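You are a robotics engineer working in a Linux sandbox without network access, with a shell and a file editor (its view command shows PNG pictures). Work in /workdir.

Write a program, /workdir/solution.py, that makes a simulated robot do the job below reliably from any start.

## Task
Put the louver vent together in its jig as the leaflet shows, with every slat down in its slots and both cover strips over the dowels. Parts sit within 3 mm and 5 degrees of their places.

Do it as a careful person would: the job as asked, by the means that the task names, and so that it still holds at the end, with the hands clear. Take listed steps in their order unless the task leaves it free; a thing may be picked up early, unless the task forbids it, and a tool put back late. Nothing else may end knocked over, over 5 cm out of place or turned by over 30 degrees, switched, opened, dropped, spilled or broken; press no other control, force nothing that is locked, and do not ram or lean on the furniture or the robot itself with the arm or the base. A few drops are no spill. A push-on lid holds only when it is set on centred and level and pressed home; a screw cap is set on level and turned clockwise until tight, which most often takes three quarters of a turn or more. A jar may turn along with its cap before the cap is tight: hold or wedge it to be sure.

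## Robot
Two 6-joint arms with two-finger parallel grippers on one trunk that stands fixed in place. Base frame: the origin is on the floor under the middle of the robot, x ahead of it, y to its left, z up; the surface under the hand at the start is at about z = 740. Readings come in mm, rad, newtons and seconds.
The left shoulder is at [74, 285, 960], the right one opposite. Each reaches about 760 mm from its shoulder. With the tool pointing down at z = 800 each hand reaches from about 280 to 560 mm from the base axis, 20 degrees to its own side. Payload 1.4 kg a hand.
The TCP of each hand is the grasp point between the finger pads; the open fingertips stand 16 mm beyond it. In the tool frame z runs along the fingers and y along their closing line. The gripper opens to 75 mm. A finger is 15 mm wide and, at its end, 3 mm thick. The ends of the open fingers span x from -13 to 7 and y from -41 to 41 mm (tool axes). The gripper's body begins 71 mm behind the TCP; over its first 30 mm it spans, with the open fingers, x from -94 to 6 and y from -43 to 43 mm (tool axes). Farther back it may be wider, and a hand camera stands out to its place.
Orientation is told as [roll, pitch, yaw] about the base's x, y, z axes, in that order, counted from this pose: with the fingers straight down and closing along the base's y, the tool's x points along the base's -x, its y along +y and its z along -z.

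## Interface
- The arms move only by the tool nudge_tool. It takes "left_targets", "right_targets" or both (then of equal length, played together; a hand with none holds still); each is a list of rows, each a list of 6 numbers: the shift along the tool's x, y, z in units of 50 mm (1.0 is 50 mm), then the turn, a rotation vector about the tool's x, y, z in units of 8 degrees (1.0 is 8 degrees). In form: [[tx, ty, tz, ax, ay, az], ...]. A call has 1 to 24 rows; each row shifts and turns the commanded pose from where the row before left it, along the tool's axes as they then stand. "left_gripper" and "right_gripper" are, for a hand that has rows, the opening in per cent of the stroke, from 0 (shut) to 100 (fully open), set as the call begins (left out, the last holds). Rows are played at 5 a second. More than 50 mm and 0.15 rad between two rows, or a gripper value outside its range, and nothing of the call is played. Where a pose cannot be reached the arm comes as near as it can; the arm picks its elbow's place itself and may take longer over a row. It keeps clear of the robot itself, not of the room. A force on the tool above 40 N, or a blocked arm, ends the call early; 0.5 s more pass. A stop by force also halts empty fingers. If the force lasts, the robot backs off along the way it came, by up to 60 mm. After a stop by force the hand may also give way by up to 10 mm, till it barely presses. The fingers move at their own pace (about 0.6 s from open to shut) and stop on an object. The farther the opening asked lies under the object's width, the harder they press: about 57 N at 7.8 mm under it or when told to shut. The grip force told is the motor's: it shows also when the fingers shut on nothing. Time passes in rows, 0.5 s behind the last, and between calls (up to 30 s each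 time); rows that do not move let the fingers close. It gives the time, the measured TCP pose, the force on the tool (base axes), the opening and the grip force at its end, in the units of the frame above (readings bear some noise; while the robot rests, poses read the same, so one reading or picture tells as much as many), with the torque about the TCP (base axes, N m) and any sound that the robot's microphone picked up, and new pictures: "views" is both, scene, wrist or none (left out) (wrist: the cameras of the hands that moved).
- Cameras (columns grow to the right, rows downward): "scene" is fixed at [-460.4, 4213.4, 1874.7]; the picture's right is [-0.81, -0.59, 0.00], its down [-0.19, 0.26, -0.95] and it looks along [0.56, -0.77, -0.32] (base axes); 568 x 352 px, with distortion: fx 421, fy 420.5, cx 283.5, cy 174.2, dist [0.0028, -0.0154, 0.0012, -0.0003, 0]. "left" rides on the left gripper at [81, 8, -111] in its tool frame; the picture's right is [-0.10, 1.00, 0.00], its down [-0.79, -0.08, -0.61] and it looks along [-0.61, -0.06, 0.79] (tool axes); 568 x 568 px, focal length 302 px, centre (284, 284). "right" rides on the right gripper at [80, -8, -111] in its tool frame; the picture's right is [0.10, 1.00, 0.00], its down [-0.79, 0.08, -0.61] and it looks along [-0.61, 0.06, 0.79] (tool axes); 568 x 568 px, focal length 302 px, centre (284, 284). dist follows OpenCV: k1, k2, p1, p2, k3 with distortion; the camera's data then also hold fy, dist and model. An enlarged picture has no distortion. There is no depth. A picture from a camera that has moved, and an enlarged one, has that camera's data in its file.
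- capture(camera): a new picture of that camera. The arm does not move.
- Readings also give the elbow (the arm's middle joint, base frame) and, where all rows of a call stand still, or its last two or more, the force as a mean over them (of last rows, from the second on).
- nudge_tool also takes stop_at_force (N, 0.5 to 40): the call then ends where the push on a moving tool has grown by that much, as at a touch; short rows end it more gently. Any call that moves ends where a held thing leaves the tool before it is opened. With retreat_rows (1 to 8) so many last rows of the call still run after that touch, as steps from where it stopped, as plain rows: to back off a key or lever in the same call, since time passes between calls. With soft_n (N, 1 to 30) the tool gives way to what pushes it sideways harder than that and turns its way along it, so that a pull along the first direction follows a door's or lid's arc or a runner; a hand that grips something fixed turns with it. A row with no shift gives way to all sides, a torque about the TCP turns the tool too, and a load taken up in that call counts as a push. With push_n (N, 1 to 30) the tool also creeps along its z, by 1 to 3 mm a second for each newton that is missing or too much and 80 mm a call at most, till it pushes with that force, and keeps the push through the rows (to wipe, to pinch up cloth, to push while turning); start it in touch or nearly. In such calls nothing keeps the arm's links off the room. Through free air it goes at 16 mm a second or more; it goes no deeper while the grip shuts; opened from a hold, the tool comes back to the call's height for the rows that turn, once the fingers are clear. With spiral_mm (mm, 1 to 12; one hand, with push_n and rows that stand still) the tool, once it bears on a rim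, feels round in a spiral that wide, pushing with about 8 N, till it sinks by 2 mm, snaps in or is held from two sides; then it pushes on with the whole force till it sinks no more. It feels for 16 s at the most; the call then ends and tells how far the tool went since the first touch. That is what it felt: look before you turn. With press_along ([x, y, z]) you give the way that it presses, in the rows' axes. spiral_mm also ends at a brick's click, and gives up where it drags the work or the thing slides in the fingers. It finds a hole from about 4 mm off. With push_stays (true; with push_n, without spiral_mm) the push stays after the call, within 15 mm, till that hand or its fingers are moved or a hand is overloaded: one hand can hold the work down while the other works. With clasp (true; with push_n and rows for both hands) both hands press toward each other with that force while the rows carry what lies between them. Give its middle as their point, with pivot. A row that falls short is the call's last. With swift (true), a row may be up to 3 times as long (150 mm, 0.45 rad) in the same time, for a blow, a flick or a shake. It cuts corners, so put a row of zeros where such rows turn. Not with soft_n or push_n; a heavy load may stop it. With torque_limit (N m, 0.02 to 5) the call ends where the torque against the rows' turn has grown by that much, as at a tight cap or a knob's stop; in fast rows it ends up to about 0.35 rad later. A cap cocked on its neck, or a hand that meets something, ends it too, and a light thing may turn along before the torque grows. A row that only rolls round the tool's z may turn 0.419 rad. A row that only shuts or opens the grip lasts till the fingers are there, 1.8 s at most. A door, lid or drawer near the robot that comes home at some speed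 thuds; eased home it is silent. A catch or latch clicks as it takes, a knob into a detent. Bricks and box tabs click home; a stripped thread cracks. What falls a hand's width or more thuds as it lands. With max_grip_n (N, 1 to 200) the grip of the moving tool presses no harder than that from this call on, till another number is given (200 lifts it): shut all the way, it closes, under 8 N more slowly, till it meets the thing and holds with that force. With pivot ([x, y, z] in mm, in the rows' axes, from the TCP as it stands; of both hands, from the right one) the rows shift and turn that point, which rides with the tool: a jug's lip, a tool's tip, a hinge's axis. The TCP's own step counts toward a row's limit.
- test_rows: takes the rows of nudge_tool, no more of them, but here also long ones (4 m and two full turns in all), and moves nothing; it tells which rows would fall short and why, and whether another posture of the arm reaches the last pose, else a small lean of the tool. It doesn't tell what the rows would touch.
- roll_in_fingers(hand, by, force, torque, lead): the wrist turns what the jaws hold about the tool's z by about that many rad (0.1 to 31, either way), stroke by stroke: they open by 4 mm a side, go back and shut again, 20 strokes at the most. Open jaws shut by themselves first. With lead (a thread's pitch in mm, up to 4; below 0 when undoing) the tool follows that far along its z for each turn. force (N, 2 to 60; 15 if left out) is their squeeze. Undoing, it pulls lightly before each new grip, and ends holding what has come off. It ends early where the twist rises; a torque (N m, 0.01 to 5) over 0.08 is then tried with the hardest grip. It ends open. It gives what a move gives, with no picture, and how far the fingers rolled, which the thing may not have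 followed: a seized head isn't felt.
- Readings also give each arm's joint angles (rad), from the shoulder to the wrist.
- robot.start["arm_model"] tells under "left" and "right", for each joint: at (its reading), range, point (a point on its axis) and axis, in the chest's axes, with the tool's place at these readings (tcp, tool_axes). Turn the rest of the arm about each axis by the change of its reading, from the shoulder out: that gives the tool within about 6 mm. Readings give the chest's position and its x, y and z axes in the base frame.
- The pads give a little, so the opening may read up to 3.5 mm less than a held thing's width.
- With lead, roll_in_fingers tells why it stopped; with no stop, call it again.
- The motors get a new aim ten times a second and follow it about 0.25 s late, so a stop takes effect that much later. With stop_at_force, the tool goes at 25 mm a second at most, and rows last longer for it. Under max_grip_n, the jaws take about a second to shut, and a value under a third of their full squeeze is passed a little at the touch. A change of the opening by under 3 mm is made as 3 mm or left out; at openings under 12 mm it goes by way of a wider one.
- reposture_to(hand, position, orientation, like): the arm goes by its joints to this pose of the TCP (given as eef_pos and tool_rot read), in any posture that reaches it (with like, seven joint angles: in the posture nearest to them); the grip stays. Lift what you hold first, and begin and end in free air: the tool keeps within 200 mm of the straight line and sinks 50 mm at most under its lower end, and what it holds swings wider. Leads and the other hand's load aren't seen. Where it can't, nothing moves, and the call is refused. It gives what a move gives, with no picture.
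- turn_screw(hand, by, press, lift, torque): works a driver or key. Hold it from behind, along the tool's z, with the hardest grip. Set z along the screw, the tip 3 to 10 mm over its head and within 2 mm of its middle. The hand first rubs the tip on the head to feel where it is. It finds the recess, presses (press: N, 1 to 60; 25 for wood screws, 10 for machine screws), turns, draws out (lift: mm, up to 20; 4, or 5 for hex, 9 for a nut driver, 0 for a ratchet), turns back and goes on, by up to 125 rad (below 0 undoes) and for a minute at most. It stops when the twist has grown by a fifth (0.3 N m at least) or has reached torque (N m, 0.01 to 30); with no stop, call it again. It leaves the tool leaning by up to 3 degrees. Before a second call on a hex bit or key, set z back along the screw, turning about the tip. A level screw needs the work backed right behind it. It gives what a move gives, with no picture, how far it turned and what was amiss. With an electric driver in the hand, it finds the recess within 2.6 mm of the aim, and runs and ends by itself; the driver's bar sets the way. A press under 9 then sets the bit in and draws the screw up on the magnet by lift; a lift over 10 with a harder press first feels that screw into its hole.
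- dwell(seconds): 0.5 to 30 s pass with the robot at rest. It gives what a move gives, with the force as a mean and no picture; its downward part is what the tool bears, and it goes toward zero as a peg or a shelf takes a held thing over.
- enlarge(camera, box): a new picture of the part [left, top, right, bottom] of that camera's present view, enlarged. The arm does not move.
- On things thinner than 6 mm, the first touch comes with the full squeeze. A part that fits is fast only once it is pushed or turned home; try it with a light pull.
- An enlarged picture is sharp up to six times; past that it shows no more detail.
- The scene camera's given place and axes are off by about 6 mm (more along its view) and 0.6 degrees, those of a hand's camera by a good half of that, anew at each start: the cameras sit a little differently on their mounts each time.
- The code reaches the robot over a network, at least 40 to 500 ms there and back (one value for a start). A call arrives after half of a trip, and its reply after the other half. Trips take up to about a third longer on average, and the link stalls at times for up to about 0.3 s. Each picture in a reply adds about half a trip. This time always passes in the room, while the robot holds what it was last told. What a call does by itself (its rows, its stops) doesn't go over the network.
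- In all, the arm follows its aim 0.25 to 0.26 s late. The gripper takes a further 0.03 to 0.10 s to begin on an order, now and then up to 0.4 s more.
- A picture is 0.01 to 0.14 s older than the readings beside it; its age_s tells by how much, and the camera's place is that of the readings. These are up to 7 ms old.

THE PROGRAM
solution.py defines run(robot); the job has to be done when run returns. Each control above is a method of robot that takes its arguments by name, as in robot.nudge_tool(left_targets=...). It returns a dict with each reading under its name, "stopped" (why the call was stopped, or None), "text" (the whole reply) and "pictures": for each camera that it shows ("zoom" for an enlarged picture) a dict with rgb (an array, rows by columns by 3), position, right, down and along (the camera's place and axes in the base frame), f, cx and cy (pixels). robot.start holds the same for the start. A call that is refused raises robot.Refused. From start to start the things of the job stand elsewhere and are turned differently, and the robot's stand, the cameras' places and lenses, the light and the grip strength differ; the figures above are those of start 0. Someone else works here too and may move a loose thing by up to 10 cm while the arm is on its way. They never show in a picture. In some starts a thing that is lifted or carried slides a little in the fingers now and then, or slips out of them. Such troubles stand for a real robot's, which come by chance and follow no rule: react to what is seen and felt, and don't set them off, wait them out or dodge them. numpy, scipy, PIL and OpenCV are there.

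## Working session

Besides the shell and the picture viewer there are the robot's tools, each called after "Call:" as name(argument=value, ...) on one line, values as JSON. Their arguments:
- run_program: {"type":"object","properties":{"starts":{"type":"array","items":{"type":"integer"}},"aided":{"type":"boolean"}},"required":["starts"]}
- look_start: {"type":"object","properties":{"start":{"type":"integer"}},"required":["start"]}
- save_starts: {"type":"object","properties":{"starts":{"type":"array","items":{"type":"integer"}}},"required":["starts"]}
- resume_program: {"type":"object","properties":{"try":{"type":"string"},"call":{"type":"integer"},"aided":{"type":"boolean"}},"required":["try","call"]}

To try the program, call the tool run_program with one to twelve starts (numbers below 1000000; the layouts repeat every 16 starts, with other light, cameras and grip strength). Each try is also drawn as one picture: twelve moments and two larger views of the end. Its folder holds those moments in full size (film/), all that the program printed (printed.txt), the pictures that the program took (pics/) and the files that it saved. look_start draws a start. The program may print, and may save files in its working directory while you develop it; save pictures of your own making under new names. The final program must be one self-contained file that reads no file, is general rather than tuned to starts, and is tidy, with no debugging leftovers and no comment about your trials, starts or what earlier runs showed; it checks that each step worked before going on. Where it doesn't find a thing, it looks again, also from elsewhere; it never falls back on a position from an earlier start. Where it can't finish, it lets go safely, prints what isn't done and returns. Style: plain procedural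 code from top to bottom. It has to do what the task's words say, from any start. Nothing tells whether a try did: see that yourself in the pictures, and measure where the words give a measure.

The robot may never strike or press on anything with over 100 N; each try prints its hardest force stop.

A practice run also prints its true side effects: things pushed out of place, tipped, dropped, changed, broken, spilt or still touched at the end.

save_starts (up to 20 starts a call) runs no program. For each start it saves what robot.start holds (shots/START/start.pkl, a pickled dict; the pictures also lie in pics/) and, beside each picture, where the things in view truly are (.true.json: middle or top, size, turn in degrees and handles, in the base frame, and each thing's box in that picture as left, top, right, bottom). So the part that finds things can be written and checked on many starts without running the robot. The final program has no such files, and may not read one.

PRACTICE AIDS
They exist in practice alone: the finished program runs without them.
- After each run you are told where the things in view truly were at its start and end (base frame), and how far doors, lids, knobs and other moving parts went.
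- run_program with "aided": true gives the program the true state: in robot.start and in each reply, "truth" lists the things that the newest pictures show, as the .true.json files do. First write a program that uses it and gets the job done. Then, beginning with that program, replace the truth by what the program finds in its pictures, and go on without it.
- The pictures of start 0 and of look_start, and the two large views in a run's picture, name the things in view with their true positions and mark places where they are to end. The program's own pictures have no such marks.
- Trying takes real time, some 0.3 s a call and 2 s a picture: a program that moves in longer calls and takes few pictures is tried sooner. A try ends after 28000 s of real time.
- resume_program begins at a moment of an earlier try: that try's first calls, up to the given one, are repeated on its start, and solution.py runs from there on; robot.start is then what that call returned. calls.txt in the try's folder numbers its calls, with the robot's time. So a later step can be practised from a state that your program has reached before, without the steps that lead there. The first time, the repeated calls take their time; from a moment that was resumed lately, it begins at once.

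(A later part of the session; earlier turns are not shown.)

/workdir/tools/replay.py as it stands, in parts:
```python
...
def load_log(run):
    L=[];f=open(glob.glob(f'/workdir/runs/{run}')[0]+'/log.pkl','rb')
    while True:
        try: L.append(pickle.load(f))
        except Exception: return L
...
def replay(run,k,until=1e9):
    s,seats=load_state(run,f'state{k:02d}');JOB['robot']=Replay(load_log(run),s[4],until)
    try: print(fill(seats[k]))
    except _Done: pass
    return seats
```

Call:
run_program(starts=[14,8,1,3], aided=true)

```text
start 14: the program ran to its end; ended at 1593 s after 646 calls; force stops 2, the hardest at 42 N; side effects: none; picture: runs/016_start14/film.png
truly, at the start (base frame, mm): slotted stile middle [361.0, 310.0, 759.0], turned -4.0 degrees; short rail middle [458.0, -300.0, 759.0], turned -91.0 degrees; cover strip middle [377.0, 443.0, 746.0], turned -1.0 degrees; slotted stile middle [390.0, 379.0, 759.0], turned -1.0 degrees; short rail middle [635.0, -261.0, 759.0], turned -118.0 degrees; cover strip middle [421.0, 541.0, 746.0], turned -167.0 degrees; louver slat middle [200.0, -233.0, 766.0], turned 178.0 degrees; louver slat middle [228.0, -235.0, 766.0], turned 176.0 degrees; louver slat middle [256.0, -237.0, 766.0], turned 176.0 degrees; louver slat middle [284.0, -239.0, 766.0], turned 178.0 degrees; louver slat middle [312.0, -241.0, 766.0], turned 178.0 degrees; louver slat middle [340.0, -243.0, 766.0], turned 176.0 degrees; louver slat middle [368.0, -245.0, 766.0], turned 178.0 degrees; louver slat middle [396.0, -247.0, 766.0], turned 178.0 degrees; dowel middle [235.0, -383.0, 774.0], turned -93.0 degrees; dowel middle [280.0, -385.0, 774.0], turned -93.0 degrees
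truly, at the end (base frame, mm): slotted stile middle [258.0, 69.0, 771.0], turned -90.0 degrees; short rail middle [359.0, 219.0, 771.0], turned 0.0 degrees; cover strip middle [377.0, 443.0, 746.0], turned -1.0 degrees; slotted stile middle [461.0, 69.0, 771.0], turned -90.0 degrees; short rail middle [359.0, -80.0, 771.0], turned 180.0 degrees; cover strip middle [421.0, 541.0, 746.0], turned -167.0 degrees; louver slat middle [200.0, -233.0, 766.0], turned 178.0 degrees; louver slat middle [228.0, -235.0, 766.0], turned 176.0 degrees; louver slat middle [256.0, -237.0, 766.0], turned 176.0 degrees; louver slat middle [284.0, -239.0, 766.0], turned 178.0 degrees; louver slat middle [312.0, -241.0, 766.0], turned 178.0 degrees; louver slat middle [340.0, -243.0, 766.0], turned 176.0 degrees; louver slat middle [368.0, -245.0, 766.0], turned 178.0 degrees; louver slat middle [396.0, -247.0, 766.0], turned 178.0 degrees; dowel middle [235.0, -382.0, 774.0], turned -92.0 degrees; dowel middle [280.0, -384.0, 774.0], turned -92.0 degrees
Not done: the far left dowel and what follows it; the arm was stopped.
seated 4

start 8: the program ran to its end; ended at 1671 s after 611 calls; force stops 0; side effects: none; picture: runs/016_start8/film.png
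truly, at the start (base frame, mm): slotted stile middle [526.0, 78.0, 759.0], turned -89.0 degrees; short rail middle [491.0, -271.0, 759.0], turned -95.0 degrees; cover strip middle [424.0, 434.0, 746.0], turned 0.0 degrees; slotted stile middle [366.0, 341.0, 759.0], turned -8.0 degrees; short rail middle [664.0, -325.0, 759.0], turned 46.0 degrees; cover strip middle [424.0, 551.0, 746.0], turned -20.0 degrees; louver slat middle [197.0, -249.0, 766.0], turned 90.0 degrees; louver slat middle [225.0, -248.0, 766.0], turned 90.0 degrees; louver slat middle [253.0, -246.0, 766.0], turned 90.0 degrees; louver slat middle [281.0, -245.0, 766.0], turned 90.0 degrees; louver slat middle [309.0, -244.0, 766.0], turned 90.0 degrees; louver slat middle [337.0, -242.0, 766.0], turned 90.0 degrees; louver slat middle [365.0, -241.0, 766.0], turned 90.0 degrees; louver slat middle [393.0, -239.0, 766.0], turned 90.0 degrees; dowel middle [257.0, -383.0, 774.0], turned -110.0 degrees; dowel middle [299.0, -399.0, 774.0], turned -110.0 degrees
truly, at the end (base frame, mm): slotted stile middle [258.0, 69.0, 771.0], turned -90.0 degrees; short rail middle [361.0, 219.0, 771.0], turned 180.0 degrees; cover strip middle [424.0, 434.0, 746.0], turned 0.0 degrees; slotted stile middle [461.0, 69.0, 771.0], turned -90.0 degrees; short rail middle [360.0, -80.0, 771.0], turned 0.0 degrees; cover strip middle [424.0, 551.0, 746.0], turned -20.0 degrees; louver slat middle [197.0, -249.0, 766.0], turned 90.0 degrees; louver slat middle [225.0, -248.0, 766.0], turned 90.0 degrees; louver slat middle [253.0, -246.0, 766.0], turned 90.0 degrees; louver slat middle [281.0, -245.0, 766.0], turned 90.0 degrees; louver slat middle [309.0, -244.0, 766.0], turned 90.0 degrees; louver slat middle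 [337.0, -242.0, 766.0], turned 90.0 degrees; louver slat middle [365.0, -241.0, 766.0], turned 90.0 degrees; louver slat middle [393.0, -239.0, 766.0], turned 90.0 degrees; dowel middle [257.0, -383.0, 774.0], turned -110.0 degrees; dowel middle [299.0, -399.0, 774.0], turned -110.0 degrees
Not done: the far left dowel and what follows it; the dowel 1 was not found.
seated 4

start 1: the program ran to its end; ended at 1153 s after 475 calls; force stops 1, the hardest at 50 N; side effects: lv rail is still touched; lv dowel is still touched; picture: runs/016_start1/film.png
truly, at the start (base frame, mm): slotted stile middle [388.0, 331.0, 759.0], turned 0.0 degrees; short rail middle [480.0, -295.0, 759.0], turned -90.0 degrees; cover strip middle [405.0, 468.0, 746.0], turned 0.0 degrees; slotted stile middle [395.0, 394.0, 759.0], turned 0.0 degrees; short rail middle [558.0, -304.0, 759.0], turned 94.0 degrees; cover strip middle [498.0, 547.0, 746.0], turned -7.0 degrees; louver slat middle [202.0, -241.0, 766.0], turned 178.0 degrees; louver slat middle [230.0, -239.0, 766.0], turned 177.0 degrees; louver slat middle [258.0, -237.0, 766.0], turned 179.0 degrees; louver slat middle [285.0, -235.0, 766.0], turned 178.0 degrees; louver slat middle [313.0, -233.0, 766.0], turned 178.0 degrees; louver slat middle [341.0, -231.0, 766.0], turned 176.0 degrees; louver slat middle [369.0, -229.0, 766.0], turned 178.0 degrees; louver slat middle [397.0, -227.0, 766.0], turned 178.0 degrees; dowel middle [218.0, -409.0, 774.0], turned -112.0 degrees; dowel middle [260.0, -426.0, 774.0], turned -112.0 degrees
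truly, at the end (base frame, mm): slotted stile middle [258.0, 70.0, 771.0], turned -90.0 degrees; short rail middle [363.0, 204.0, 790.0], turned 169.0 degrees; cover strip middle [405.0, 468.0, 746.0], turned 0.0 degrees; slotted stile middle [464.0, 71.0, 779.0], turned -92.0 degrees; short rail middle [359.0, -80.0, 772.0], turned 0.0 degrees; cover strip middle [498.0, 547.0, 746.0], turned -7.0 degrees; louver slat middle [202.0, -241.0, 766.0], turned 178.0 degrees; louver slat middle [230.0, -239.0, 766.0], turned 177.0 degrees; louver slat middle [258.0, -237.0, 766.0], turned 179.0 degrees; louver slat middle [285.0, -235.0, 766.0], turned 178.0 degrees; louver slat middle [313.0, -233.0, 766.0], turned 178.0 degrees; louver slat middle [341.0, -231.0, 766.0], turned 176.0 degrees; louver slat middle [369.0, -229.0, 766.0], turned 178.0 degrees; louver slat middle [397.0, -227.0, 766.0], turned 178.0 degrees; dowel middle [218.0, -409.0, 774.0], turned -112.0 degrees; dowel middle [259.0, -426.0, 774.0], turned -112.0 degrees
Not done: the far left dowel and what follows it; the dowel 1 was not where it had been.
The left hand was not drawn back: the arm was stopped.
seated 4

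start 3: the program ran to its end; ended at 1152 s after 488 calls; force stops 0; side effects: none; picture: runs/016_start3/film.png
truly, at the start (base frame, mm): slotted stile middle [510.0, 323.0, 759.0], turned 3.0 degrees; short rail middle [469.0, -478.0, 759.0], turned -2.0 degrees; cover strip middle [520.0, 453.0, 746.0], turned 0.0 degrees; slotted stile middle [506.0, 399.0, 759.0], turned -1.0 degrees; short rail middle [730.0, -306.0, 759.0], turned -146.0 degrees; cover strip middle [622.0, 582.0, 746.0], turned -163.0 degrees; louver slat middle [375.0, -218.0, 766.0], turned 90.0 degrees; louver slat middle [403.0, -219.0, 766.0], turned 179.0 degrees; louver slat middle [431.0, -220.0, 766.0], turned 90.0 degrees; louver slat middle [459.0, -221.0, 766.0], turned 90.0 degrees; louver slat middle [487.0, -221.0, 766.0], turned 90.0 degrees; louver slat middle [515.0, -222.0, 766.0], turned 90.0 degrees; louver slat middle [543.0, -223.0, 766.0], turned 90.0 degrees; louver slat middle [571.0, -224.0, 766.0], turned 90.0 degrees; dowel middle [417.0, -356.0, 774.0], turned -93.0 degrees; dowel middle [462.0, -358.0, 774.0], turned -93.0 degrees
truly, at the end (base frame, mm): slotted stile middle [408.0, 69.0, 771.0], turned -90.0 degrees; short rail middle [509.0, -80.0, 771.0], turned 0.0 degrees; cover strip middle [520.0, 453.0, 746.0], turned 0.0 degrees; slotted stile middle [611.0, 70.0, 771.0], turned -90.0 degrees; short rail middle [424.0, 339.0, 759.0], turned -36.0 degrees; cover strip middle [622.0, 582.0, 746.0], turned -163.0 degrees; louver slat middle [375.0, -218.0, 766.0], turned 90.0 degrees; louver slat middle [403.0, -219.0, 766.0], turned 179.0 degrees; louver slat middle [431.0, -220.0, 766.0], turned 90.0 degrees;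 louver slat middle [459.0, -221.0, 766.0], turned 90.0 degrees; louver slat middle [487.0, -221.0, 766.0], turned 90.0 degrees; louver slat middle [515.0, -222.0, 766.0], turned 90.0 degrees; louver slat middle [543.0, -223.0, 766.0], turned 90.0 degrees; louver slat middle [571.0, -224.0, 766.0], turned 90.0 degrees; dowel middle [520.0, 300.0, 758.0], turned 139.0 degrees; dowel middle [462.0, -358.0, 774.0], turned -93.0 degrees
Not done: the far left dowel and what follows it; the dowel 4 did not go in.
seated 4
```

```bash
cd /workdir; sed -n '/SEAT 4/,$p' runs/016_start14/trace.txt | cut -c1-200 | head -70; grep -h SEAT runs/016_start*/trace.txt
```

```text
[471] SEAT 4 far left dowel t=1124 cpu=37
[472] LEG dowel 4 right cost 2.6 tip [16.3  0.  -4.2] z [-0.71, 0.0, -0.71] open 30 askew 0 lift 0.0 rel 26
[476]   refit dowel 4 True v [101] moved [ 0.  -0.  -0.  -0.  -0.1 -0. ] tally [19, 20, 5, 5]
[478]   settle r 2 [-0.3 -1.   0.1 -0.2  0.1 -0.2]
[480]   grip r 0 -> 8.4 58.0N
[484]   refit dowel 4 True v [102] moved [ 0.  -0.   0.4  0.   0.2 -0.1] tally [6, 18, 5, 5]
[485] LEG dowel 4 right cost 0.4 tip [16.4  0.  -4.6] z [-0.7, -0.0, -0.71] lift 0.0 rel 24
[485]   park ['left']
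[492]   settle r 3 [-2.6  1.4 -0.3 -0.2 -0.1 -0.3]
[500]   refit dowel 4 True v [104, 106] moved [-0.   0.2  0.2  0.   0.2 -0.2] tally [15, 18, 4, 5] [16, 19, 3, 3]
[504]   settle r 4 [ 0.4 -0.7 -0.   0.1 -0.1 -0. ]
[505]   off [-0.6  2.8  5.  -0.7  2.7  5. ]
[507]   off [-0.4  1.   3.  -0.5  0.9  3. ]
[508]   off [ 6.5  9.2 30.7  5.2  6.8 30.6]
[509]   off [ 3.2  7.1 30.9  2.5  5.8 30.9]
[511]   off [ 1.5  7.3 29.5  0.9  5.9 29.5]
[513]   off [ 0.2  5.2 25.3 -0.2  4.2 25.3]
[518]   refit dowel 4 True v [108] moved [-0.2  0.   5.4 -0.   7.7 -0.2] tally [14, 16, 1, 1]
[518]   off [-1.4 -1.2 30.5  1.7  4.1 30.2]
[519] SETBACK in put_in : the dowel 4 did not go in
[520] LEG dowel 4 right cost 1.0 tip [17.8 -0.1 -7.8] z [-0.6, -0.01, -0.8] lift 0.0 rel 24
[524]   settle r 3 [ 3.8 -0.5  1.3  0.   0.5  0.1]
[531]   refit dowel 4 True v [110, 112] moved [ 3.4  0.1 -3.4 -0.   1.2 -0.1] tally [16, 18, 4, 5] [11, 21, 1, 2]
[535]   settle r 4 [-1.6  1.1  0.9 -0.3 -0.1  0. ]
[536]   off [0.9 2.3 5.  0.2 1.7 5. ]
[538]   off [ 0.1  1.5  3.8 -0.1  1.1  3.8]
[540] SETBACK in put_in : the dowel 4 did not go in
[541] LEG dowel 4 right cost 7.0 tip [14.3 -0.2 -3.8] z [-0.58, -0.01, -0.81] lift 0.0 rel 24
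[543]   settle r 1 [ 1.2  1.3  0.6 -0.1  0.1 -0. ]
[551]   refit dowel 4 True v [114, 116] moved [-0.8  0.  -1.2  0.  -4.6 -0.1] tally [16, 18, 4, 5] [2, 18, 0, 2]
[555]   settle r 4 [-1.6  1.3  1.  -0.1 -0.8 -0. ]
[556]   off [0.8 2.7 4.3 0.5 2.1 4.3]
[558]   off [-0.   2.5  2.8 -0.   2.3  2.8]
[559]   off [ 4.6  5.9 31.3  3.4  4.  31.2]
[560]   off [ 1.5  3.  32.   1.   2.3 32. ]
[562]   off [ 0.3  1.9 29.7  0.6  1.7 29.7]
[564]   off [-1.7  0.6 25.8 -1.   0.8 25.8]
[569]   refit dowel 4 True v [118] moved [ 0.3 -0.   1.3 -0.   1.5  0.1] tally [15, 16, 0, 0]
[569]   off [ 0.6 -0.4 31.6  1.   0.6 31.6]
[570] SETBACK in put_in : the dowel 4 did not go in
[571] LEG dowel 4 left cost 9.3 tip [17.8  0.   5.7] z [-0.71, 0.0, 0.71] open 47 askew 0 lift 0.0 rel 26
[576]   refit dowel 4 True v [120] moved [-0.5  0.1 -0.3  0.  -0.4 -0.2] tally [10, 15, 0, 0]
[578]   settle l 2 [ 0.2 -0.6 -0.8 -0.   0.1  0. ]
[580]   grip l 0 -> 26.9 57.9N
[581]   grip r 28 -> 12.9 0.0N
[584]   refit dowel 4 False v [121] moved [0. 0. 0. 0. 0. 0.] tally [1, 14, 0, 0]
[585] LEG dowel 4 left cost 0.5 tip [17.8  0.   5.7] z [-0.71, 0.0, 0.71] lift 0.0 rel 51
[585]   park ['right']
[586]   STOPPED stopped in row 11 (right hand): the force on the tool passed its limit at 42 N (the readings are from after the stop) (hand on the other arm); the commanded pose is now the measured on
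[586] SETBACK in go : the arm was stopped
[587] LEG dowel 4 left cost 1.5 tip [17.8  0.   5.7] z [-0.71, 0.0, 0.71] lift 0.0 rel 38
[592]   settle l 4 [40.9  6.7 22.6 -3.6  7.8  0.9]
[599]   refit dowel 4 False v [123, 125] moved [0. 0. 0. 0. 0. 0.] tally [0, 0, 0, 0] [0, 22, 0, 4]
[599] SETBACK in put_in : the dowel 4 was not seen in the hand
[600] LEG dowel 4 left cost 4.6 tip [17.8  0.   5.7] z [-0.71, 0.0, 0.71] lift 0.0 rel 29
[603]   STOPPED stopped in row 2 (left hand): the force on the tool passed its limit at 41 N (the readings are from after the stop) (hand on the other arm); the commanded pose is now the measured one
[603] SETBACK in glide : the arm was stopped
[604] LEG dowel 4 left cost 9.6 tip [17.8  0.   5.7] z [-0.71, 0.0, 0.71] lift 0.0 rel 30
[610]   settle l 5 [ 0.4  2.6  2.5 -0.2 -0.1 -0.1]
[617]   refit dowel 4 False v [127, 129] moved [0. 0. 0. 0. 0. 0.] tally [0, 0, 0, 0] [12, 20, 1, 8]
[617] SETBACK in put_in : the dowel 4 was not seen in the hand
[618] LEG dowel 4 right cost 13.0 tip [17.6  0.  -5.6] z [-0.5, 0.0, -0.87] open 30 askew 0 lift 0.0 rel 26
[622]   refit dowel 4 False v [131] moved [0. 0. 0. 0. 0. 0.] tally [14, 20, 1, 9]
[622] SETBACK in take : the dowel 4 was not where it had been
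[623] LEG dowel 4 right cost 12.5 tip [17.6  0.  -5.6] z [-0.5, 0.0, -0.87] open 30 askew 0 lift 0.0 rel 26
[627]   refit dowel 4 False v [133] moved [0. 0. 0. 0. 0. 0.] tally [11, 20, 1, 9]
[627] SETBACK in take : the dowel 4 was not where it had been
[628] LEG dowel 4 right cost 11.0 tip [17.6  0.  -5.6] z [-0.5, 0.0, -0.87] open 30 askew 0 lift 0.0 rel 26
[632]   refit dowel 4 False v [135] moved [0. 0. 0. 0. 0. 0.] tally [12, 20, 0, 8]
[632] SETBACK in take : the dowel 4 was not where it had been
[42] SEAT 0 far stile t=64 cpu=11
[77] SEAT 1 near stile t=135 cpu=13
[117] SEAT 2 left rail t=220 cpu=15
[210] SEAT 3 right rail t=408 cpu=23
[249] SEAT 4 far left dowel t=479 cpu=26
[42] SEAT 0 far stile t=63 cpu=11
[81] SEAT 1 near stile t=131 cpu=13
[123] SEAT 2 left rail t=206 cpu=15
[423] SEAT 3 right rail t=1037 cpu=33
[471] SEAT 4 far left dowel t=1124 cpu=37
[42] SEAT 0 far stile t=59 cpu=11
[85] SEAT 1 near stile t=137 cpu=14
[125] SEAT 2 left rail t=213 cpu=16
[182] SEAT 3 right rail t=333 cpu=20
[225] SEAT 4 far left dowel t=413 cpu=22
[42] SEAT 0 far stile t=70 cpu=11
[77] SEAT 1 near stile t=143 cpu=13
[186] SEAT 2 left rail t=380 cpu=27
[307] SEAT 3 right rail t=703 cpu=35
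[361] SEAT 4 far left dowel t=805 cpu=40
```

```bash
cd /workdir; sed -n '/SEAT 4/,$p' runs/016_start8/trace.txt | cut -c1-200 | head -50; echo; sed -n '/SEAT 4/,$p' runs/016_start1/trace.txt | cut -c1-200 | head -40; echo; sed -n '/SEAT 4/,$p' runs/016_start3/trace.txt | cut -c1-200 | head -50
```

```text
[361] SEAT 4 far left dowel t=805 cpu=40
[362] LEG dowel 1 right cost 3.0 tip [16.3  0.  -4.2] z [-0.71, 0.0, -0.71] open 30 askew 0 lift 0.0 rel 26
[366]   refit dowel 1 True v [85] moved [ 0.   0.   0.  -0.   0.1  0.1] tally [17, 20, 3, 5]
[370]   grip r 0 -> 8.5 56.6N
[374]   refit dowel 1 True v [86] moved [-0.1 -0.3  0.2 -0.1 -0.1  0.3] tally [10, 18, 4, 5]
[375] LEG dowel 1 right cost 1.0 tip [16.4  0.2 -4.5] z [-0.71, 0.01, -0.71] lift 0.0 rel 24
[375]   park ['left']
[381]   settle r 2 [ 0.3 -0.4 -0.9 -0.2 -0.2 -0. ]
[389]   refit dowel 1 True v [88, 90] moved [-0.5  0.4 -0.5  0.  -1.6 -0.3] tally [15, 18, 5, 5] [18, 20, 4, 4]
[392]   settle r 3 [-0.7  1.1 -0.1 -0.2 -0.2  0.1]
[393]   off [4.4 4.  7.3 3.6 3.2 7.3]
[395]   off [ 3.  -1.3  7.2  2.5 -0.7  7.2]
[396] SETBACK in put_in : the dowel 1 did not go in
[397] LEG dowel 1 right cost 10.2 tip [16.8 -0.  -4.4] z [-0.73, 0.0, -0.69] stop [407.2 -84.  921.7] aloft True
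[402] LEG dowel 1 left cost 6.0 tip [15.   0.  -0.8] z [-0.97, 0.0, -0.26] open 30 askew 0 lift 0.0 rel 26
[407]   refit dowel 1 True v [92] moved [ 0.1 -0.   0.4 -0.   0.5  0. ] tally [15, 25, 2, 2]
[410]   settle l 3 [ 0.2 -0.2 -0.2  0.1  0.   0.1]
[412]   grip l 0 -> 8.5 57.2N
[413]   grip r 28 -> 28.5 0.0N
[416]   refit dowel 1 True v [93] moved [-0.7  0.1 -1.   0.  -0.8 -0.1] tally [11, 18, 4, 5]
[417] LEG dowel 1 left cost 0.0 tip [15.7 -0.  -0. ] z [-0.97, -0.0, -0.24] lift 0.0 rel 24
[420]   settle l 1 [ 2.  -0.7  0.6 -0.   0.3  0.2]
[428]   refit dowel 1 True v [95, 97] moved [-1.  -0.  -1.1 -0.   1.   0.1] tally [16, 18, 5, 5] [17, 20, 3, 3]
[432]   settle l 4 [0.4 0.6 0.8 0.1 0.  0.3]
[433]   off [ 0.4 -0.2  4.6  0.1 -0.3  4.6]
[434]   off [ 0.1 -0.5  3.7 -0.1 -0.5  3.7]
[435] SETBACK in put_in : the dowel 1 did not go in
[436] LEG dowel 1 left cost 1.0 tip [16.7 -0.   1.3] z [-0.97, -0.0, -0.26] lift 0.0 rel 24
[439]   settle l 2 [ 1.3 -0.5 -0.6  0.1  0.1 -0. ]
[447]   refit dowel 1 True v [99, 101] moved [ 0.6  0.1  1.  -0.   0.3 -0. ] tally [16, 18, 5, 5] [15, 18, 3, 3]
[450]   settle l 3 [-0.3 -0.1 -0.6  0.   0.3 -0.1]
[451]   off [ 0.7 -0.3  5.2  0.4 -0.2  5.2]
[452]   off [ 0.5 -0.7  4.4  0.3 -0.7  4.4]
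[453] SETBACK in put_in : the dowel 1 did not go in
[454] LEG dowel 1 left cost 4.0 tip [16.1 -0.1  0.4] z [-0.96, -0.0, -0.27] lift 0.0 rel 24
[456]   settle l 1 [ 0.8 -0.1 -1.1 -0.2  0.3 -0. ]
[464]   refit dowel 1 True v [103, 105] moved [-0.7 -0.  -0.7 -0.   0.2 -0.1] tally [16, 18, 4, 5] [16, 20, 2, 2]
[468]   settle l 4 [-0.8  0.7 -2.3 -0.1 -0.3 -0.2]
[469]   off [-0.2 -1.2  4.7 -0.4 -1.   4.7]
[470]   off [-0.6 -0.6  3.3 -0.7 -0.5  3.3]
[472]   off [ 8.8 -2.1 25.9  6.8 -1.7 25.8]
[473]   off [ 7.2 -1.3 27.1  5.8 -0.8 27.1]
[474]   off [ 6.4 -1.4 26.2  5.2 -1.1 26.1]
[475]   off [ 5.5 -2.5 24.5  4.4 -2.1 24.5]
[479]   refit dowel 1 True v [107] moved [-0.   0.   2.9 -0.   7.2  0. ] tally [13, 16, 0, 0]
[479]   off [-0.4 -0.1 26.8  5.4 -1.6 26.5]
[480] SETBACK in put_in : the dowel 1 did not go in
[481] LEG dowel 1 left cost 9.0 tip [17.  -0.1  0.4] z [-0.92, -0.0, -0.39] lift 0.0 rel 24
[484]   settle l 2 [ 0.8 -0.9  0.9  0.  -0.1  0. ]
[492]   refit dowel 1 True v [109, 111] moved [ 7.1  0.   0.3 -0.  -1.  -0. ] tally [13, 15, 3, 3] [14, 16, 0, 4]

[249] SEAT 4 far left dowel t=479 cpu=26
[250] LEG dowel 1 right cost 2.5 tip [16.3  0.  -4.2] z [-0.71, 0.0, -0.71] open 30 askew 0 lift 0.0 rel 26
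[254]   refit dowel 1 True v [63] moved [ 0.   0.  -0.   0.  -0.1 -0. ] tally [17, 20, 4, 5]
[258]   grip r 0 -> 8.4 56.6N
[262]   refit dowel 1 True v [64] moved [ 0.4  0.   0.4 -0.   0.3  0.3] tally [13, 18, 4, 5]
[263] LEG dowel 1 right cost 0.8 tip [15.9 -0.1 -4.6] z [-0.7, 0.0, -0.71] lift 0.0 rel 24
[263]   park ['left']
[268]   settle r 1 [ 1.   0.2 -0.1  0.3  0.1 -0. ]
[276]   refit dowel 1 True v [66, 68] moved [ 0.5  0.   0.5 -0.  -0.3 -0. ] tally [15, 18, 4, 5] [16, 19, 4, 4]
[279]   off [0.6 1.2 5.2 0.3 1.  5.2]
[281]   off [-1.1  0.3  3.5 -1.   0.2  3.5]
[282]   off [ 5.6 10.9 30.7  3.8  8.1 30.6]
[283]   off [ 3.9  7.5 31.5  3.   6.1 31.5]
[285]   off [ 2.2  7.  29.8  1.6  5.4 29.8]
[287]   off [-0.2  6.1 26.7 -0.2  5.  26.6]
[292]   refit dowel 1 True v [70] moved [ 0.2  0.   3.6  0.   8.3 -0.1] tally [13, 16, 0, 0]
[292]   off [-0.6 -0.4 32.2  2.9  5.5 31.8]
[293] SETBACK in put_in : the dowel 1 did not go in
[294] LEG dowel 1 right cost 2.2 tip [16.3 -0.1 -6.5] z [-0.6, 0.0, -0.8] lift 0.0 rel 24
[298]   settle r 3 [ 1.6 -0.6 -0.7 -0.1  0.6 -0.1]
[306]   refit dowel 1 True v [72, 74] moved [ 3.8 -0.1  1.8  0.   2.3 -0. ] tally [14, 18, 2, 5] [14, 17, 3, 4]
[310]   settle r 4 [ 2.9 -0.2  0.9  0.   0.1  0.1]
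[311]   off [ 0.3 -0.5  7.1  0.2 -0.5  7.1]
[313]   off [-0.7 -0.8  5.7 -0.7 -1.   5.7]
[315] SETBACK in put_in : the dowel 1 did not go in
[316] LEG dowel 1 right cost 9.9 tip [12.8 -0.  -7.7] z [-0.56, 0.0, -0.83] stop [432.8  90.1 897.9] aloft True
[319]   settle r 2 [ 0.4  0.2 -1.2  0.1  0.   0.2]
[320] LEG dowel 1 left cost 5.5 tip [15.   0.  -0.8] z [-0.97, 0.0, -0.26] open 30 askew 0 lift 0.0 rel 26
[325]   refit dowel 1 True v [76] moved [-0.2 -0.  -0.2 -0.  -1.2  0.1] tally [17, 20, 2, 2]
[327]   settle l 2 [-0.8  1.2  0.1 -0.   0.1  0.1]
[329]   grip l 0 -> 8.4 56.9N
[330]   grip r 28 -> 28.6 0.1N
[333]   refit dowel 1 True v [77] moved [-12.2  -0.4  -8.6  -0.   -2.3   0.2] tally [17, 20, 5, 6]
[334] LEG dowel 1 left cost 0.0 tip [27.5  0.3  6.6] z [-0.98, 0.0, -0.22] lift 0.0 rel 24
[345]   refit dowel 1 True v [79, 81] moved [10.9  0.3  6.7  0.   2.4 -0.3] tally [14, 18, 6, 6] [14, 21, 0, 4]
[345] SETBACK in put_in : the dowel 1 had slid in the fingers
[346] LEG dowel 1 left cost 1.0 tip [16.5  0.1  0.6] z [-0.97, -0.0, -0.26] lift 0.0 rel 24
[356]   refit dowel 1 True v [83, 85] moved [ 0.7  0.1  0.6  0.  -0.7 -0.1] tally [15, 18, 3, 6] [14, 19, 2, 3]
[358]   off [ 1.7 -0.6  2.3  1.4 -0.5  2.3]
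[359]   off [-5.7  1.6 -6.7 -4.5  1.2 -6.7]

[225] SEAT 4 far left dowel t=413 cpu=22
[226] LEG dowel 4 right cost 12.5 tip [15.  0.  1.] z [-1.0, 0.0, 0.0] open 30 askew 0 stop [504.2 158.5 926.8] aloft True
[230]   refit dowel 4 True v [59] moved [-0.  -0.  -0.   0.  -0.1 -0. ] tally [19, 25, 0, 0]
[234]   refit dowel 4 True v [61] moved [-0.  -0.  -0.  -0.   0.   0.2] tally [18, 22, 2, 3]
[237]   settle r 2 [-0.2  0.6 -1.3 -0.1 -0.3 -0.3]
[239]   grip r 0 -> 8.5 55.4N
[243]   refit dowel 4 True v [62] moved [-1.2 -0.1 -0.4  0.  -1.   0.2] tally [13, 17, 2, 2]
[244] LEG dowel 4 right cost 11.5 tip [16.2  0.   1.1] z [-1.0, 0.0, 0.02] stop [ 454.4 -110.4  914.5] aloft True
[250]   settle r 4 [-0.9 -0.3  0.2  0.3 -0.1 -0. ]
[251] LEG dowel 4 left cost 6.1 tip [15.4  0.  -2.6] z [-0.87, 0.0, -0.5] open 30 askew 0 lift 0.0 rel 26
[256]   refit dowel 4 True v [64] moved [ 0.2 -0.  -0.   0.   0.1  0. ] tally [12, 22, 5, 6]
[260]   grip l 0 -> 8.5 54.6N
[261]   grip r 28 -> 28.3 0.1N
[264]   refit dowel 4 True v [65] moved [-9.7  0.  -6.8  0.  -2.8 -0.3] tally [13, 21, 3, 5]
[265] LEG dowel 4 left cost 0.1 tip [25.3  0.1  2.9] z [-0.89, -0.0, -0.46] lift 0.0 rel 24
[267]   settle l 1 [-1.  -0.3 -1.2  0.  -0.2 -0. ]
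[275]   refit dowel 4 True v [67, 69] moved [ 4.6  0.   2.1 -0.   4.4 -0. ] tally [17, 19, 3, 4] [19, 22, 3, 4]
[278]   off [1.1 0.3 4.4 0.8 0.2 4.4]
[279]   off [ 0.5 -0.3  3.   0.4 -0.4  3. ]
[280]   off [13.6 -3.2 30.1 10.3 -2.4 30. ]
[281]   off [11.  -2.3 30.2  9.  -2.  30.1]
[283]   off [10.5 -1.3 29.6  8.5 -1.1 29.6]
[285]   off [ 8.7 -1.9 27.2  7.1 -1.6 27.2]
[290]   refit dowel 4 True v [71] moved [-0.6  0.   3.2 -0.1 11.8 -0. ] tally [18, 19, 0, 0]
[290]   off [ 1.9  0.6 30.6 11.4 -2.2 29.7]
[292] SETBACK in put_in : the dowel 4 did not go in
[293] LEG dowel 4 left cost 1.0 tip [20.9  0.1  3.5] z [-0.73, -0.0, -0.69] lift 0.0 rel 24
[295]   settle l 1 [ 1.5  0.3  1.2 -0.   0.2 -0. ]
[303]   refit dowel 4 True v [73, 75] moved [ 4.3 -0.1  3.4 -0.   0.2  0.2] tally [17, 18, 2, 5] [14, 22, 0, 4]
[305]   settle l 2 [ 1.2  0.1  0.1  0.1  0.  -0.1]
[306]   off [ 1.  -0.3  5.   0.7 -0.1  5. ]
[307]   off [-0.3  0.1  4.4 -0.4  0.1  4.4]
[308] SETBACK in put_in : the dowel 4 did not go in
[309] LEG dowel 4 left cost 4.0 tip [16.6  0.1  0. ] z [-0.72, -0.0, -0.69] lift 0.0 rel 24
[311]   settle l 1 [ 1.5 -0.1 -1.4 -0.2  0.3  0.1]
[318]   refit dowel 4 True v [77, 79] moved [ 1.7  0.1  1.8  0.   0.3 -0.1] tally [15, 18, 2, 5] [14, 19, 2, 3]
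[320]   off [ 1.1 -0.1  6.3  0.6  0.1  6.3]
[321]   off [ 0.6 -0.4  6.   0.3 -0.4  6. ]
[322] SETBACK in put_in : the dowel 4 did not go in
[323] LEG dowel 4 left cost 10.7 tip [14.9  0.  -1.8] z [-0.72, -0.0, -0.69] lift 0.0 rel 24
[327]   settle l 3 [-3.9  0.4 -1.4 -0.2 -0.6  0.4]
[334]   refit dowel 4 True v [81, 83] moved [-1.  -0.  -0.5 -0.  -0.1  0.1] tally [15, 18, 3, 5] [14, 19, 3, 4]
[338]   settle l 4 [-9.2  4.5 -0.3 -0.9 -1.4  1.2]
[339]   off [12.2 -2.  18.8  9.4 -1.  18.7]
[340]   off [10.1 -1.2 19.1  8.1 -1.2 19.1]
[341] SETBACK in put_in : the dowel 4 did not go in
[342] LEG dowel 4 left cost 16.7 tip [15.9  0.1 -1.3] z [-0.72, -0.0, -0.69] lift 0.0 rel 24
[347]   settle l 4 [ 6.8 -1.6  1.6  0.1  1.2 -0.6]
[354]   refit dowel 4 True v [85, 87] moved [ 1.6  0.  -2.   0.  -2.5 -0. ] tally [15, 16, 3, 5] [11, 18, 2, 2]
[358]   settle l 4 [ 0.9 -1.   0.   0.3  0.3 -0.2]
```

```bash
cd /workdir; python3 tools/vs.py 016_start14 2 700 106 108 112 118; cat tools/vs.py
```

```text
import sys,cv2,numpy as np,glob
run=glob.glob(f'/workdir/runs/{sys.argv[1]}')[0];cols=int(sys.argv[2]);size=int(sys.argv[3]);ims=[]
for k in sys.argv[4:]:
    im=cv2.imread(f'{run}/v{int(k):03d}.jpg');im=cv2.resize(im,(size,size),interpolation=cv2.INTER_AREA)
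    cv2.putText(im,k,(5,22),0,.7,(0,255,255),2);ims.append(im)
ims+=[0*ims[0]]*(-len(ims)%cols)
cv2.imwrite('/workdir/view/a.jpg',np.vstack([np.hstack(ims[i:i+cols]) for i in range(0,len(ims),cols)]),[1,88])
```

View /workdir/view/a.jpg

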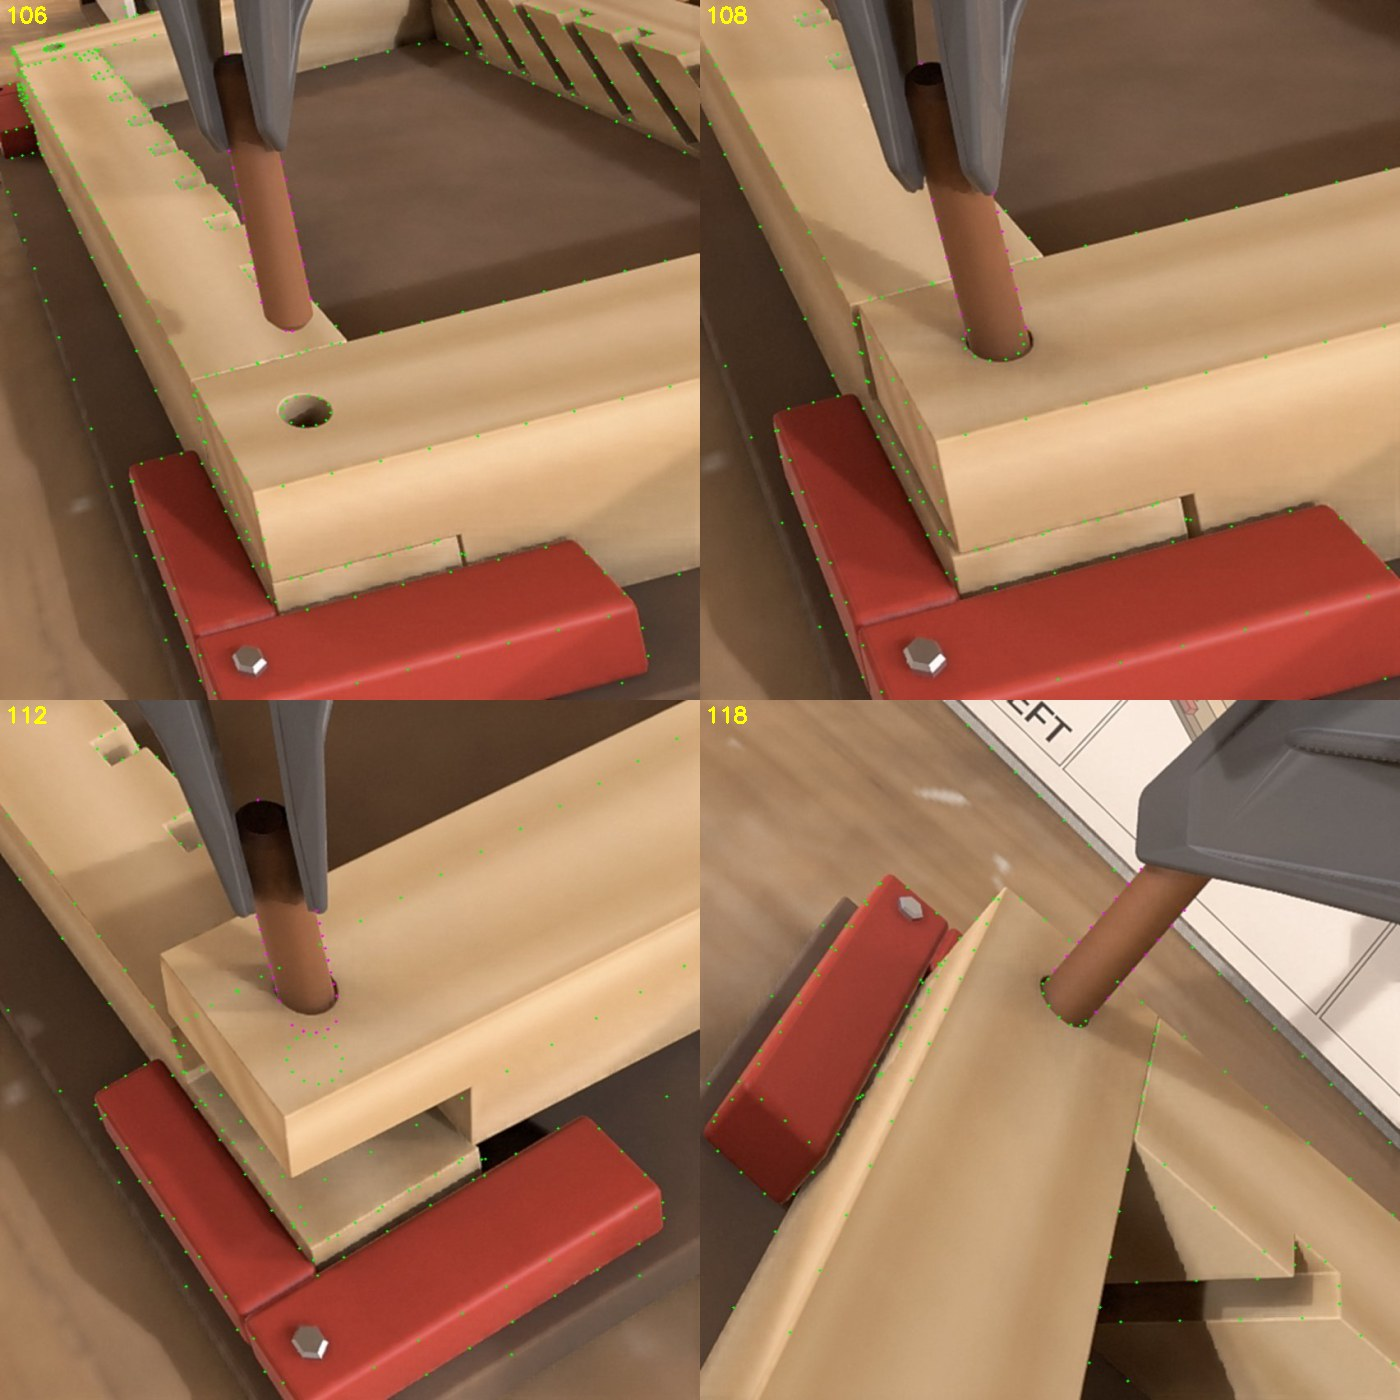

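```bash
cd /workdir; cat > /tmp/t.py <<'E'
exec(open('tools/dev.py').read()); exec(open('tools/replay.py').read())
L=load_log('016_start14')
for i in list(range(476,484))+list(range(503,521)):
    n,k,q=L[i]
    print(i,n,len(k.get('right_targets',[])),q.get('right_eef_pos'),q.get('right_wrist_force'),q.get('right_ft_torque'),q.get('right_width'))
print(L[511][2]['text'])
print(L[513][2].get('truth'))
E
python3 /tmp/t.py; sed -n '470,473p' runs/016_start14/calls.txt | cut -c1-150; ls view; ls runs/016_start14 | grep -v '^v' | head -40
```

```text
476 enlarge 0 None None None None
477 nudge_tool 17 [373.0, -383.8, 835.2] [0.2, 0.9, 0.8] [0.01, 0.07, -0.02] 29.7
478 nudge_tool 14 [370.1, -387.0, 833.7] [-0.2, -0.4, -0.3] [0.0, 0.03, 0.0] 29.7
479 nudge_tool 14 [372.1, -386.4, 803.3] [1.4, -0.4, -0.6] [0.0, 0.02, -0.03] 29.7
480 nudge_tool 5 [371.9, -386.5, 803.1] [0.6, 0.3, -0.1] [0.0, -0.02, 0.01] 8.4
481 nudge_tool 14 [372.4, -387.2, 830.4] [-0.5, 0.2, 1.1] [-0.02, 0.03, 0.0] 8.4
482 nudge_tool 7 [373.7, -387.2, 870.8] [0.2, -0.5, -0.1] [0.0, 0.01, 0.0] 8.4
483 dwell 0 [373.7, -387.3, 870.9] [0.4, 0.4, 0.1] [0.01, -0.04, 0.04] 8.4
503 nudge_tool 14 [455.8, 223.5, 868.4] [-0.2, -0.3, -0.7] [-0.01, -0.01, -0.02] 8.4
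504 nudge_tool 14 [455.3, 223.2, 862.2] [1.6, 1.4, -0.1] [-0.05, 0.01, -0.01] 8.4
505 nudge_tool 17 [454.1, 226.7, 853.6] [2.4, 0.9, 0.0] [-0.04, 0.02, 0.04] 8.4
506 nudge_tool 24 [454.1, 225.1, 851.3] [-1.6, -0.1, 2.6] [0.02, 0.03, 0.02] 8.4
507 nudge_tool 2 [454.3, 224.9, 851.5] [-0.4, -0.3, 1.6] [0.04, -0.03, -0.06] 8.4
508 nudge_tool 19 [459.9, 230.8, 849.4] [-1.7, -3.1, 6.8] [-0.15, 0.09, 0.0] 8.4
509 nudge_tool 23 [457.2, 229.8, 849.6] [1.6, 0.3, 2.6] [0.04, -0.02, -0.02] 8.4
510 nudge_tool 24 [457.4, 228.1, 847.7] [-2.0, 0.3, 3.8] [0.2, -0.06, -0.02] 8.4
511 nudge_tool 5 [455.6, 229.9, 848.2] [1.2, 2.4, 5.5] [0.04, 0.0, 0.02] 8.4
512 nudge_tool 24 [456.0, 227.3, 845.1] [1.3, 3.3, 8.4] [0.08, 0.0, -0.03] 8.4
513 nudge_tool 9 [454.5, 228.3, 843.9] [-1.2, -0.6, 8.6] [0.09, -0.04, 0.02] 8.4
514 nudge_tool 24 [458.0, 228.5, 847.9] [-2.0, -1.3, 0.5] [0.13, -0.06, -0.01] 8.4
515 nudge_tool 16 [457.1, 229.5, 849.4] [0.4, -0.4, -1.4] [0.1, -0.04, 0.0] 8.4
516 dwell 0 [457.1, 229.5, 849.4] [0.3, 0.3, -0.1] [0.03, -0.03, -0.02] 8.4
517 capture 0 None None None None
518 enlarge 0 None None None None
519 nudge_tool 20 [453.4, 224.9, 867.5] [-1.1, -0.6, -2.0] [0.04, -0.02, 0.03] 8.4
520 dwell 0 [453.5, 224.8, 867.9] [-0.2, -0.3, -0.9] [0.04, -0.01, -0.03] 8.4
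time_s: 1276.9
left_eef_pos: [520.9, 297.1, 937.1]
left_tool_rot: [0.283, -0.853, -1.775]
left_wrist_force: [-0.2, -0.7, 0.6]
left_ft_torque: [0.02, 0.03, 0.0]
left_width: 0.0
left_grip_force: 44.5
left_joint angles: [-0.218, 0.738, 0.0, 1.098, 1.374, 0.684, -1.895]
left_elbow: [252.9, 342.9, 1155.0]
right_eef_pos: [455.6, 229.9, 848.2]
right_tool_rot: [0.049, -0.858, 0.965]
right_wrist_force: [1.2, 2.4, 5.5]
right_ft_torque: [0.04, 0.0, 0.02]
right_width: 8.4
right_grip_force: 58.0
right_joint angles: [0.908, 1.133, 0.0, 0.813, 0.342, 1.478, -0.037]
right_elbow: [219.0, -96.2, 1071.9]
right joints allow a turn about the tool's z of: [2.094, -1.92]
chest position: [-0.1, 0.2, 960.1]
chest axes: [[1.0, 0.0, 0.0001], [0.0, 1.0, 0.0], [-0.0001, 0.0, 1.0]]
[{'name': 'slotted stile', 'centre': [258.0, 71.0, 771.0], 'size': [336.0, 38.0, 38.0], 'yaw': -90.0, 'tilt': 0, 'foot_top_z': [752.0, 790.0]}, {'name': 'short rail', 'centre': [359.0, 219.0, 771.0], 'size': [240.0, 38.0, 38.0], 'yaw': 0.0, 'tilt': 0, 'foot_top_z': [752.0, 790.0]}, {'name': 'cover strip', 'centre': [377.0, 443.0, 746.0], 'size': [336.0, 34.0, 12.0], 'yaw': -1.0, 'tilt': 0, 'foot_top_z': [740.0, 752.0]}, {'name': 'slotted stile', 'centre': [461.0, 69.0, 771.0], 'size': [336.0, 38.0, 38.0], 'yaw': -90.0, 'tilt': 0, 'foot_top_z': [752.0, 790.0]}, {'name': 'short rail', 'centre': [359.0, -79.0, 771.0], 'size': [240.0, 38.0, 38.0], 'yaw': 180.0, 'tilt': 0, 'foot_top_z': [752.0, 790.0]}, {'name': 'cover strip', 'centre': [421.0, 541.0, 746.0], 'size': [336.0, 34.0, 12.0], 'yaw': -167.0, 'tilt': 0, 'foot_top_z': [740.0, 752.0]}, {'name': 'louver slat', 'centre': [200.0, -233.0, 766.0], 'size': [36.0, 183.0, 6.0], 'yaw': 178.0, 'tilt': 90, 'foot_top_z': [748.0, 784.0]}, {'name': 'louver slat', 'centre': [228.0, -235.0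, 766.0], 'size': [36.0, 183.0, 6.0], 'yaw': 176.0, 'tilt': 90, 'foot_top_z': [748.0, 784.0]}, {'name': 'louver slat', 'centre': [256.0, -237.0, 766.0], 'size': [36.0, 183.0, 6.0], 'yaw': 176.0, 'tilt': 90, 'foot_top_z': [748.0, 784.0]}, {'name': 'louver slat', 'centre': [284.0, -239.0, 766.0], 'size': [36.0, 183.0, 6.0], 'yaw': 178.0, 'tilt': 90, 'foot_top_z': [748.0, 784.0]}, {'name': 'louver slat', 'centre': [312.0, -241.0, 766.0], 'size': [36.0, 183.0, 6.0], 'yaw': 178.0, 'tilt': 90, 'foot_top_z': [748.0, 784.0]}, {'name': 'louver slat', 'centre': [340.0, -243.0, 766.0], 'size': [36.0, 183.0, 6.0], 'yaw': 176.0, 'tilt': 90, 'foot_top_z': [748.0, 784.0]}, {'name': 'louver slat', 'centre': [368.0, -245.0, 766.0], 'size': [36.0, 183.0, 6.0], 'yaw': 178.0, 'tilt': 90, 'foot_top_z': [748.0, 784.0]}, {'name': 'louver slat', 'centre': [396.0, -247.0, 766.0], 'size': [36.0, 183.0, 6.0], 'yaw': 178.0, 'tilt': 90, 'foot_top_z': [748.0, 784.0]}, {'name': 'dowel', 'centre': [462.0, 222.0, 813.0], 'size': [10.0, 10.0, 58.0], 'yaw': 45.0, 'tilt': 8, 'foot_top_z': [784.0, 843.0]}, {'name': 'louver leaflet', 'centre': [706.0, 112.0, 873.0], 'size': [420.0, 193.0, 265.0], 'yaw': -101.0, 'tilt': 0, 'foot_top_z': [740.0, 1005.0]}]
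470 1169.9 s capture
471 1170.1 s enlarge
472 1171.4 s dwell
473 1175.9 s nudge_tool
a.jpg
a.png
b.jpg
m0.jpg
m12.jpg
m4.jpg
m8.jpg
calls.txt
film
film.png
log.pkl
pics
printed.txt
sb0168.pkl
sb0197.pkl
sb0224.pkl
sb0294.pkl
sb0314.pkl
sb0339.pkl
sb0367.pkl
sb0519.pkl
sb0540.pkl
sb0570.pkl
sb0586.pkl
sb0599.pkl
sb0603.pkl
sb0617.pkl
sb0622.pkl
sb0627.pkl
sb0632.pkl
sb0637.pkl
sb0639.pkl
solution.py
state00.pkl
state01.pkl
state02.pkl
state03.pkl
state04.pkl
trace.txt
```

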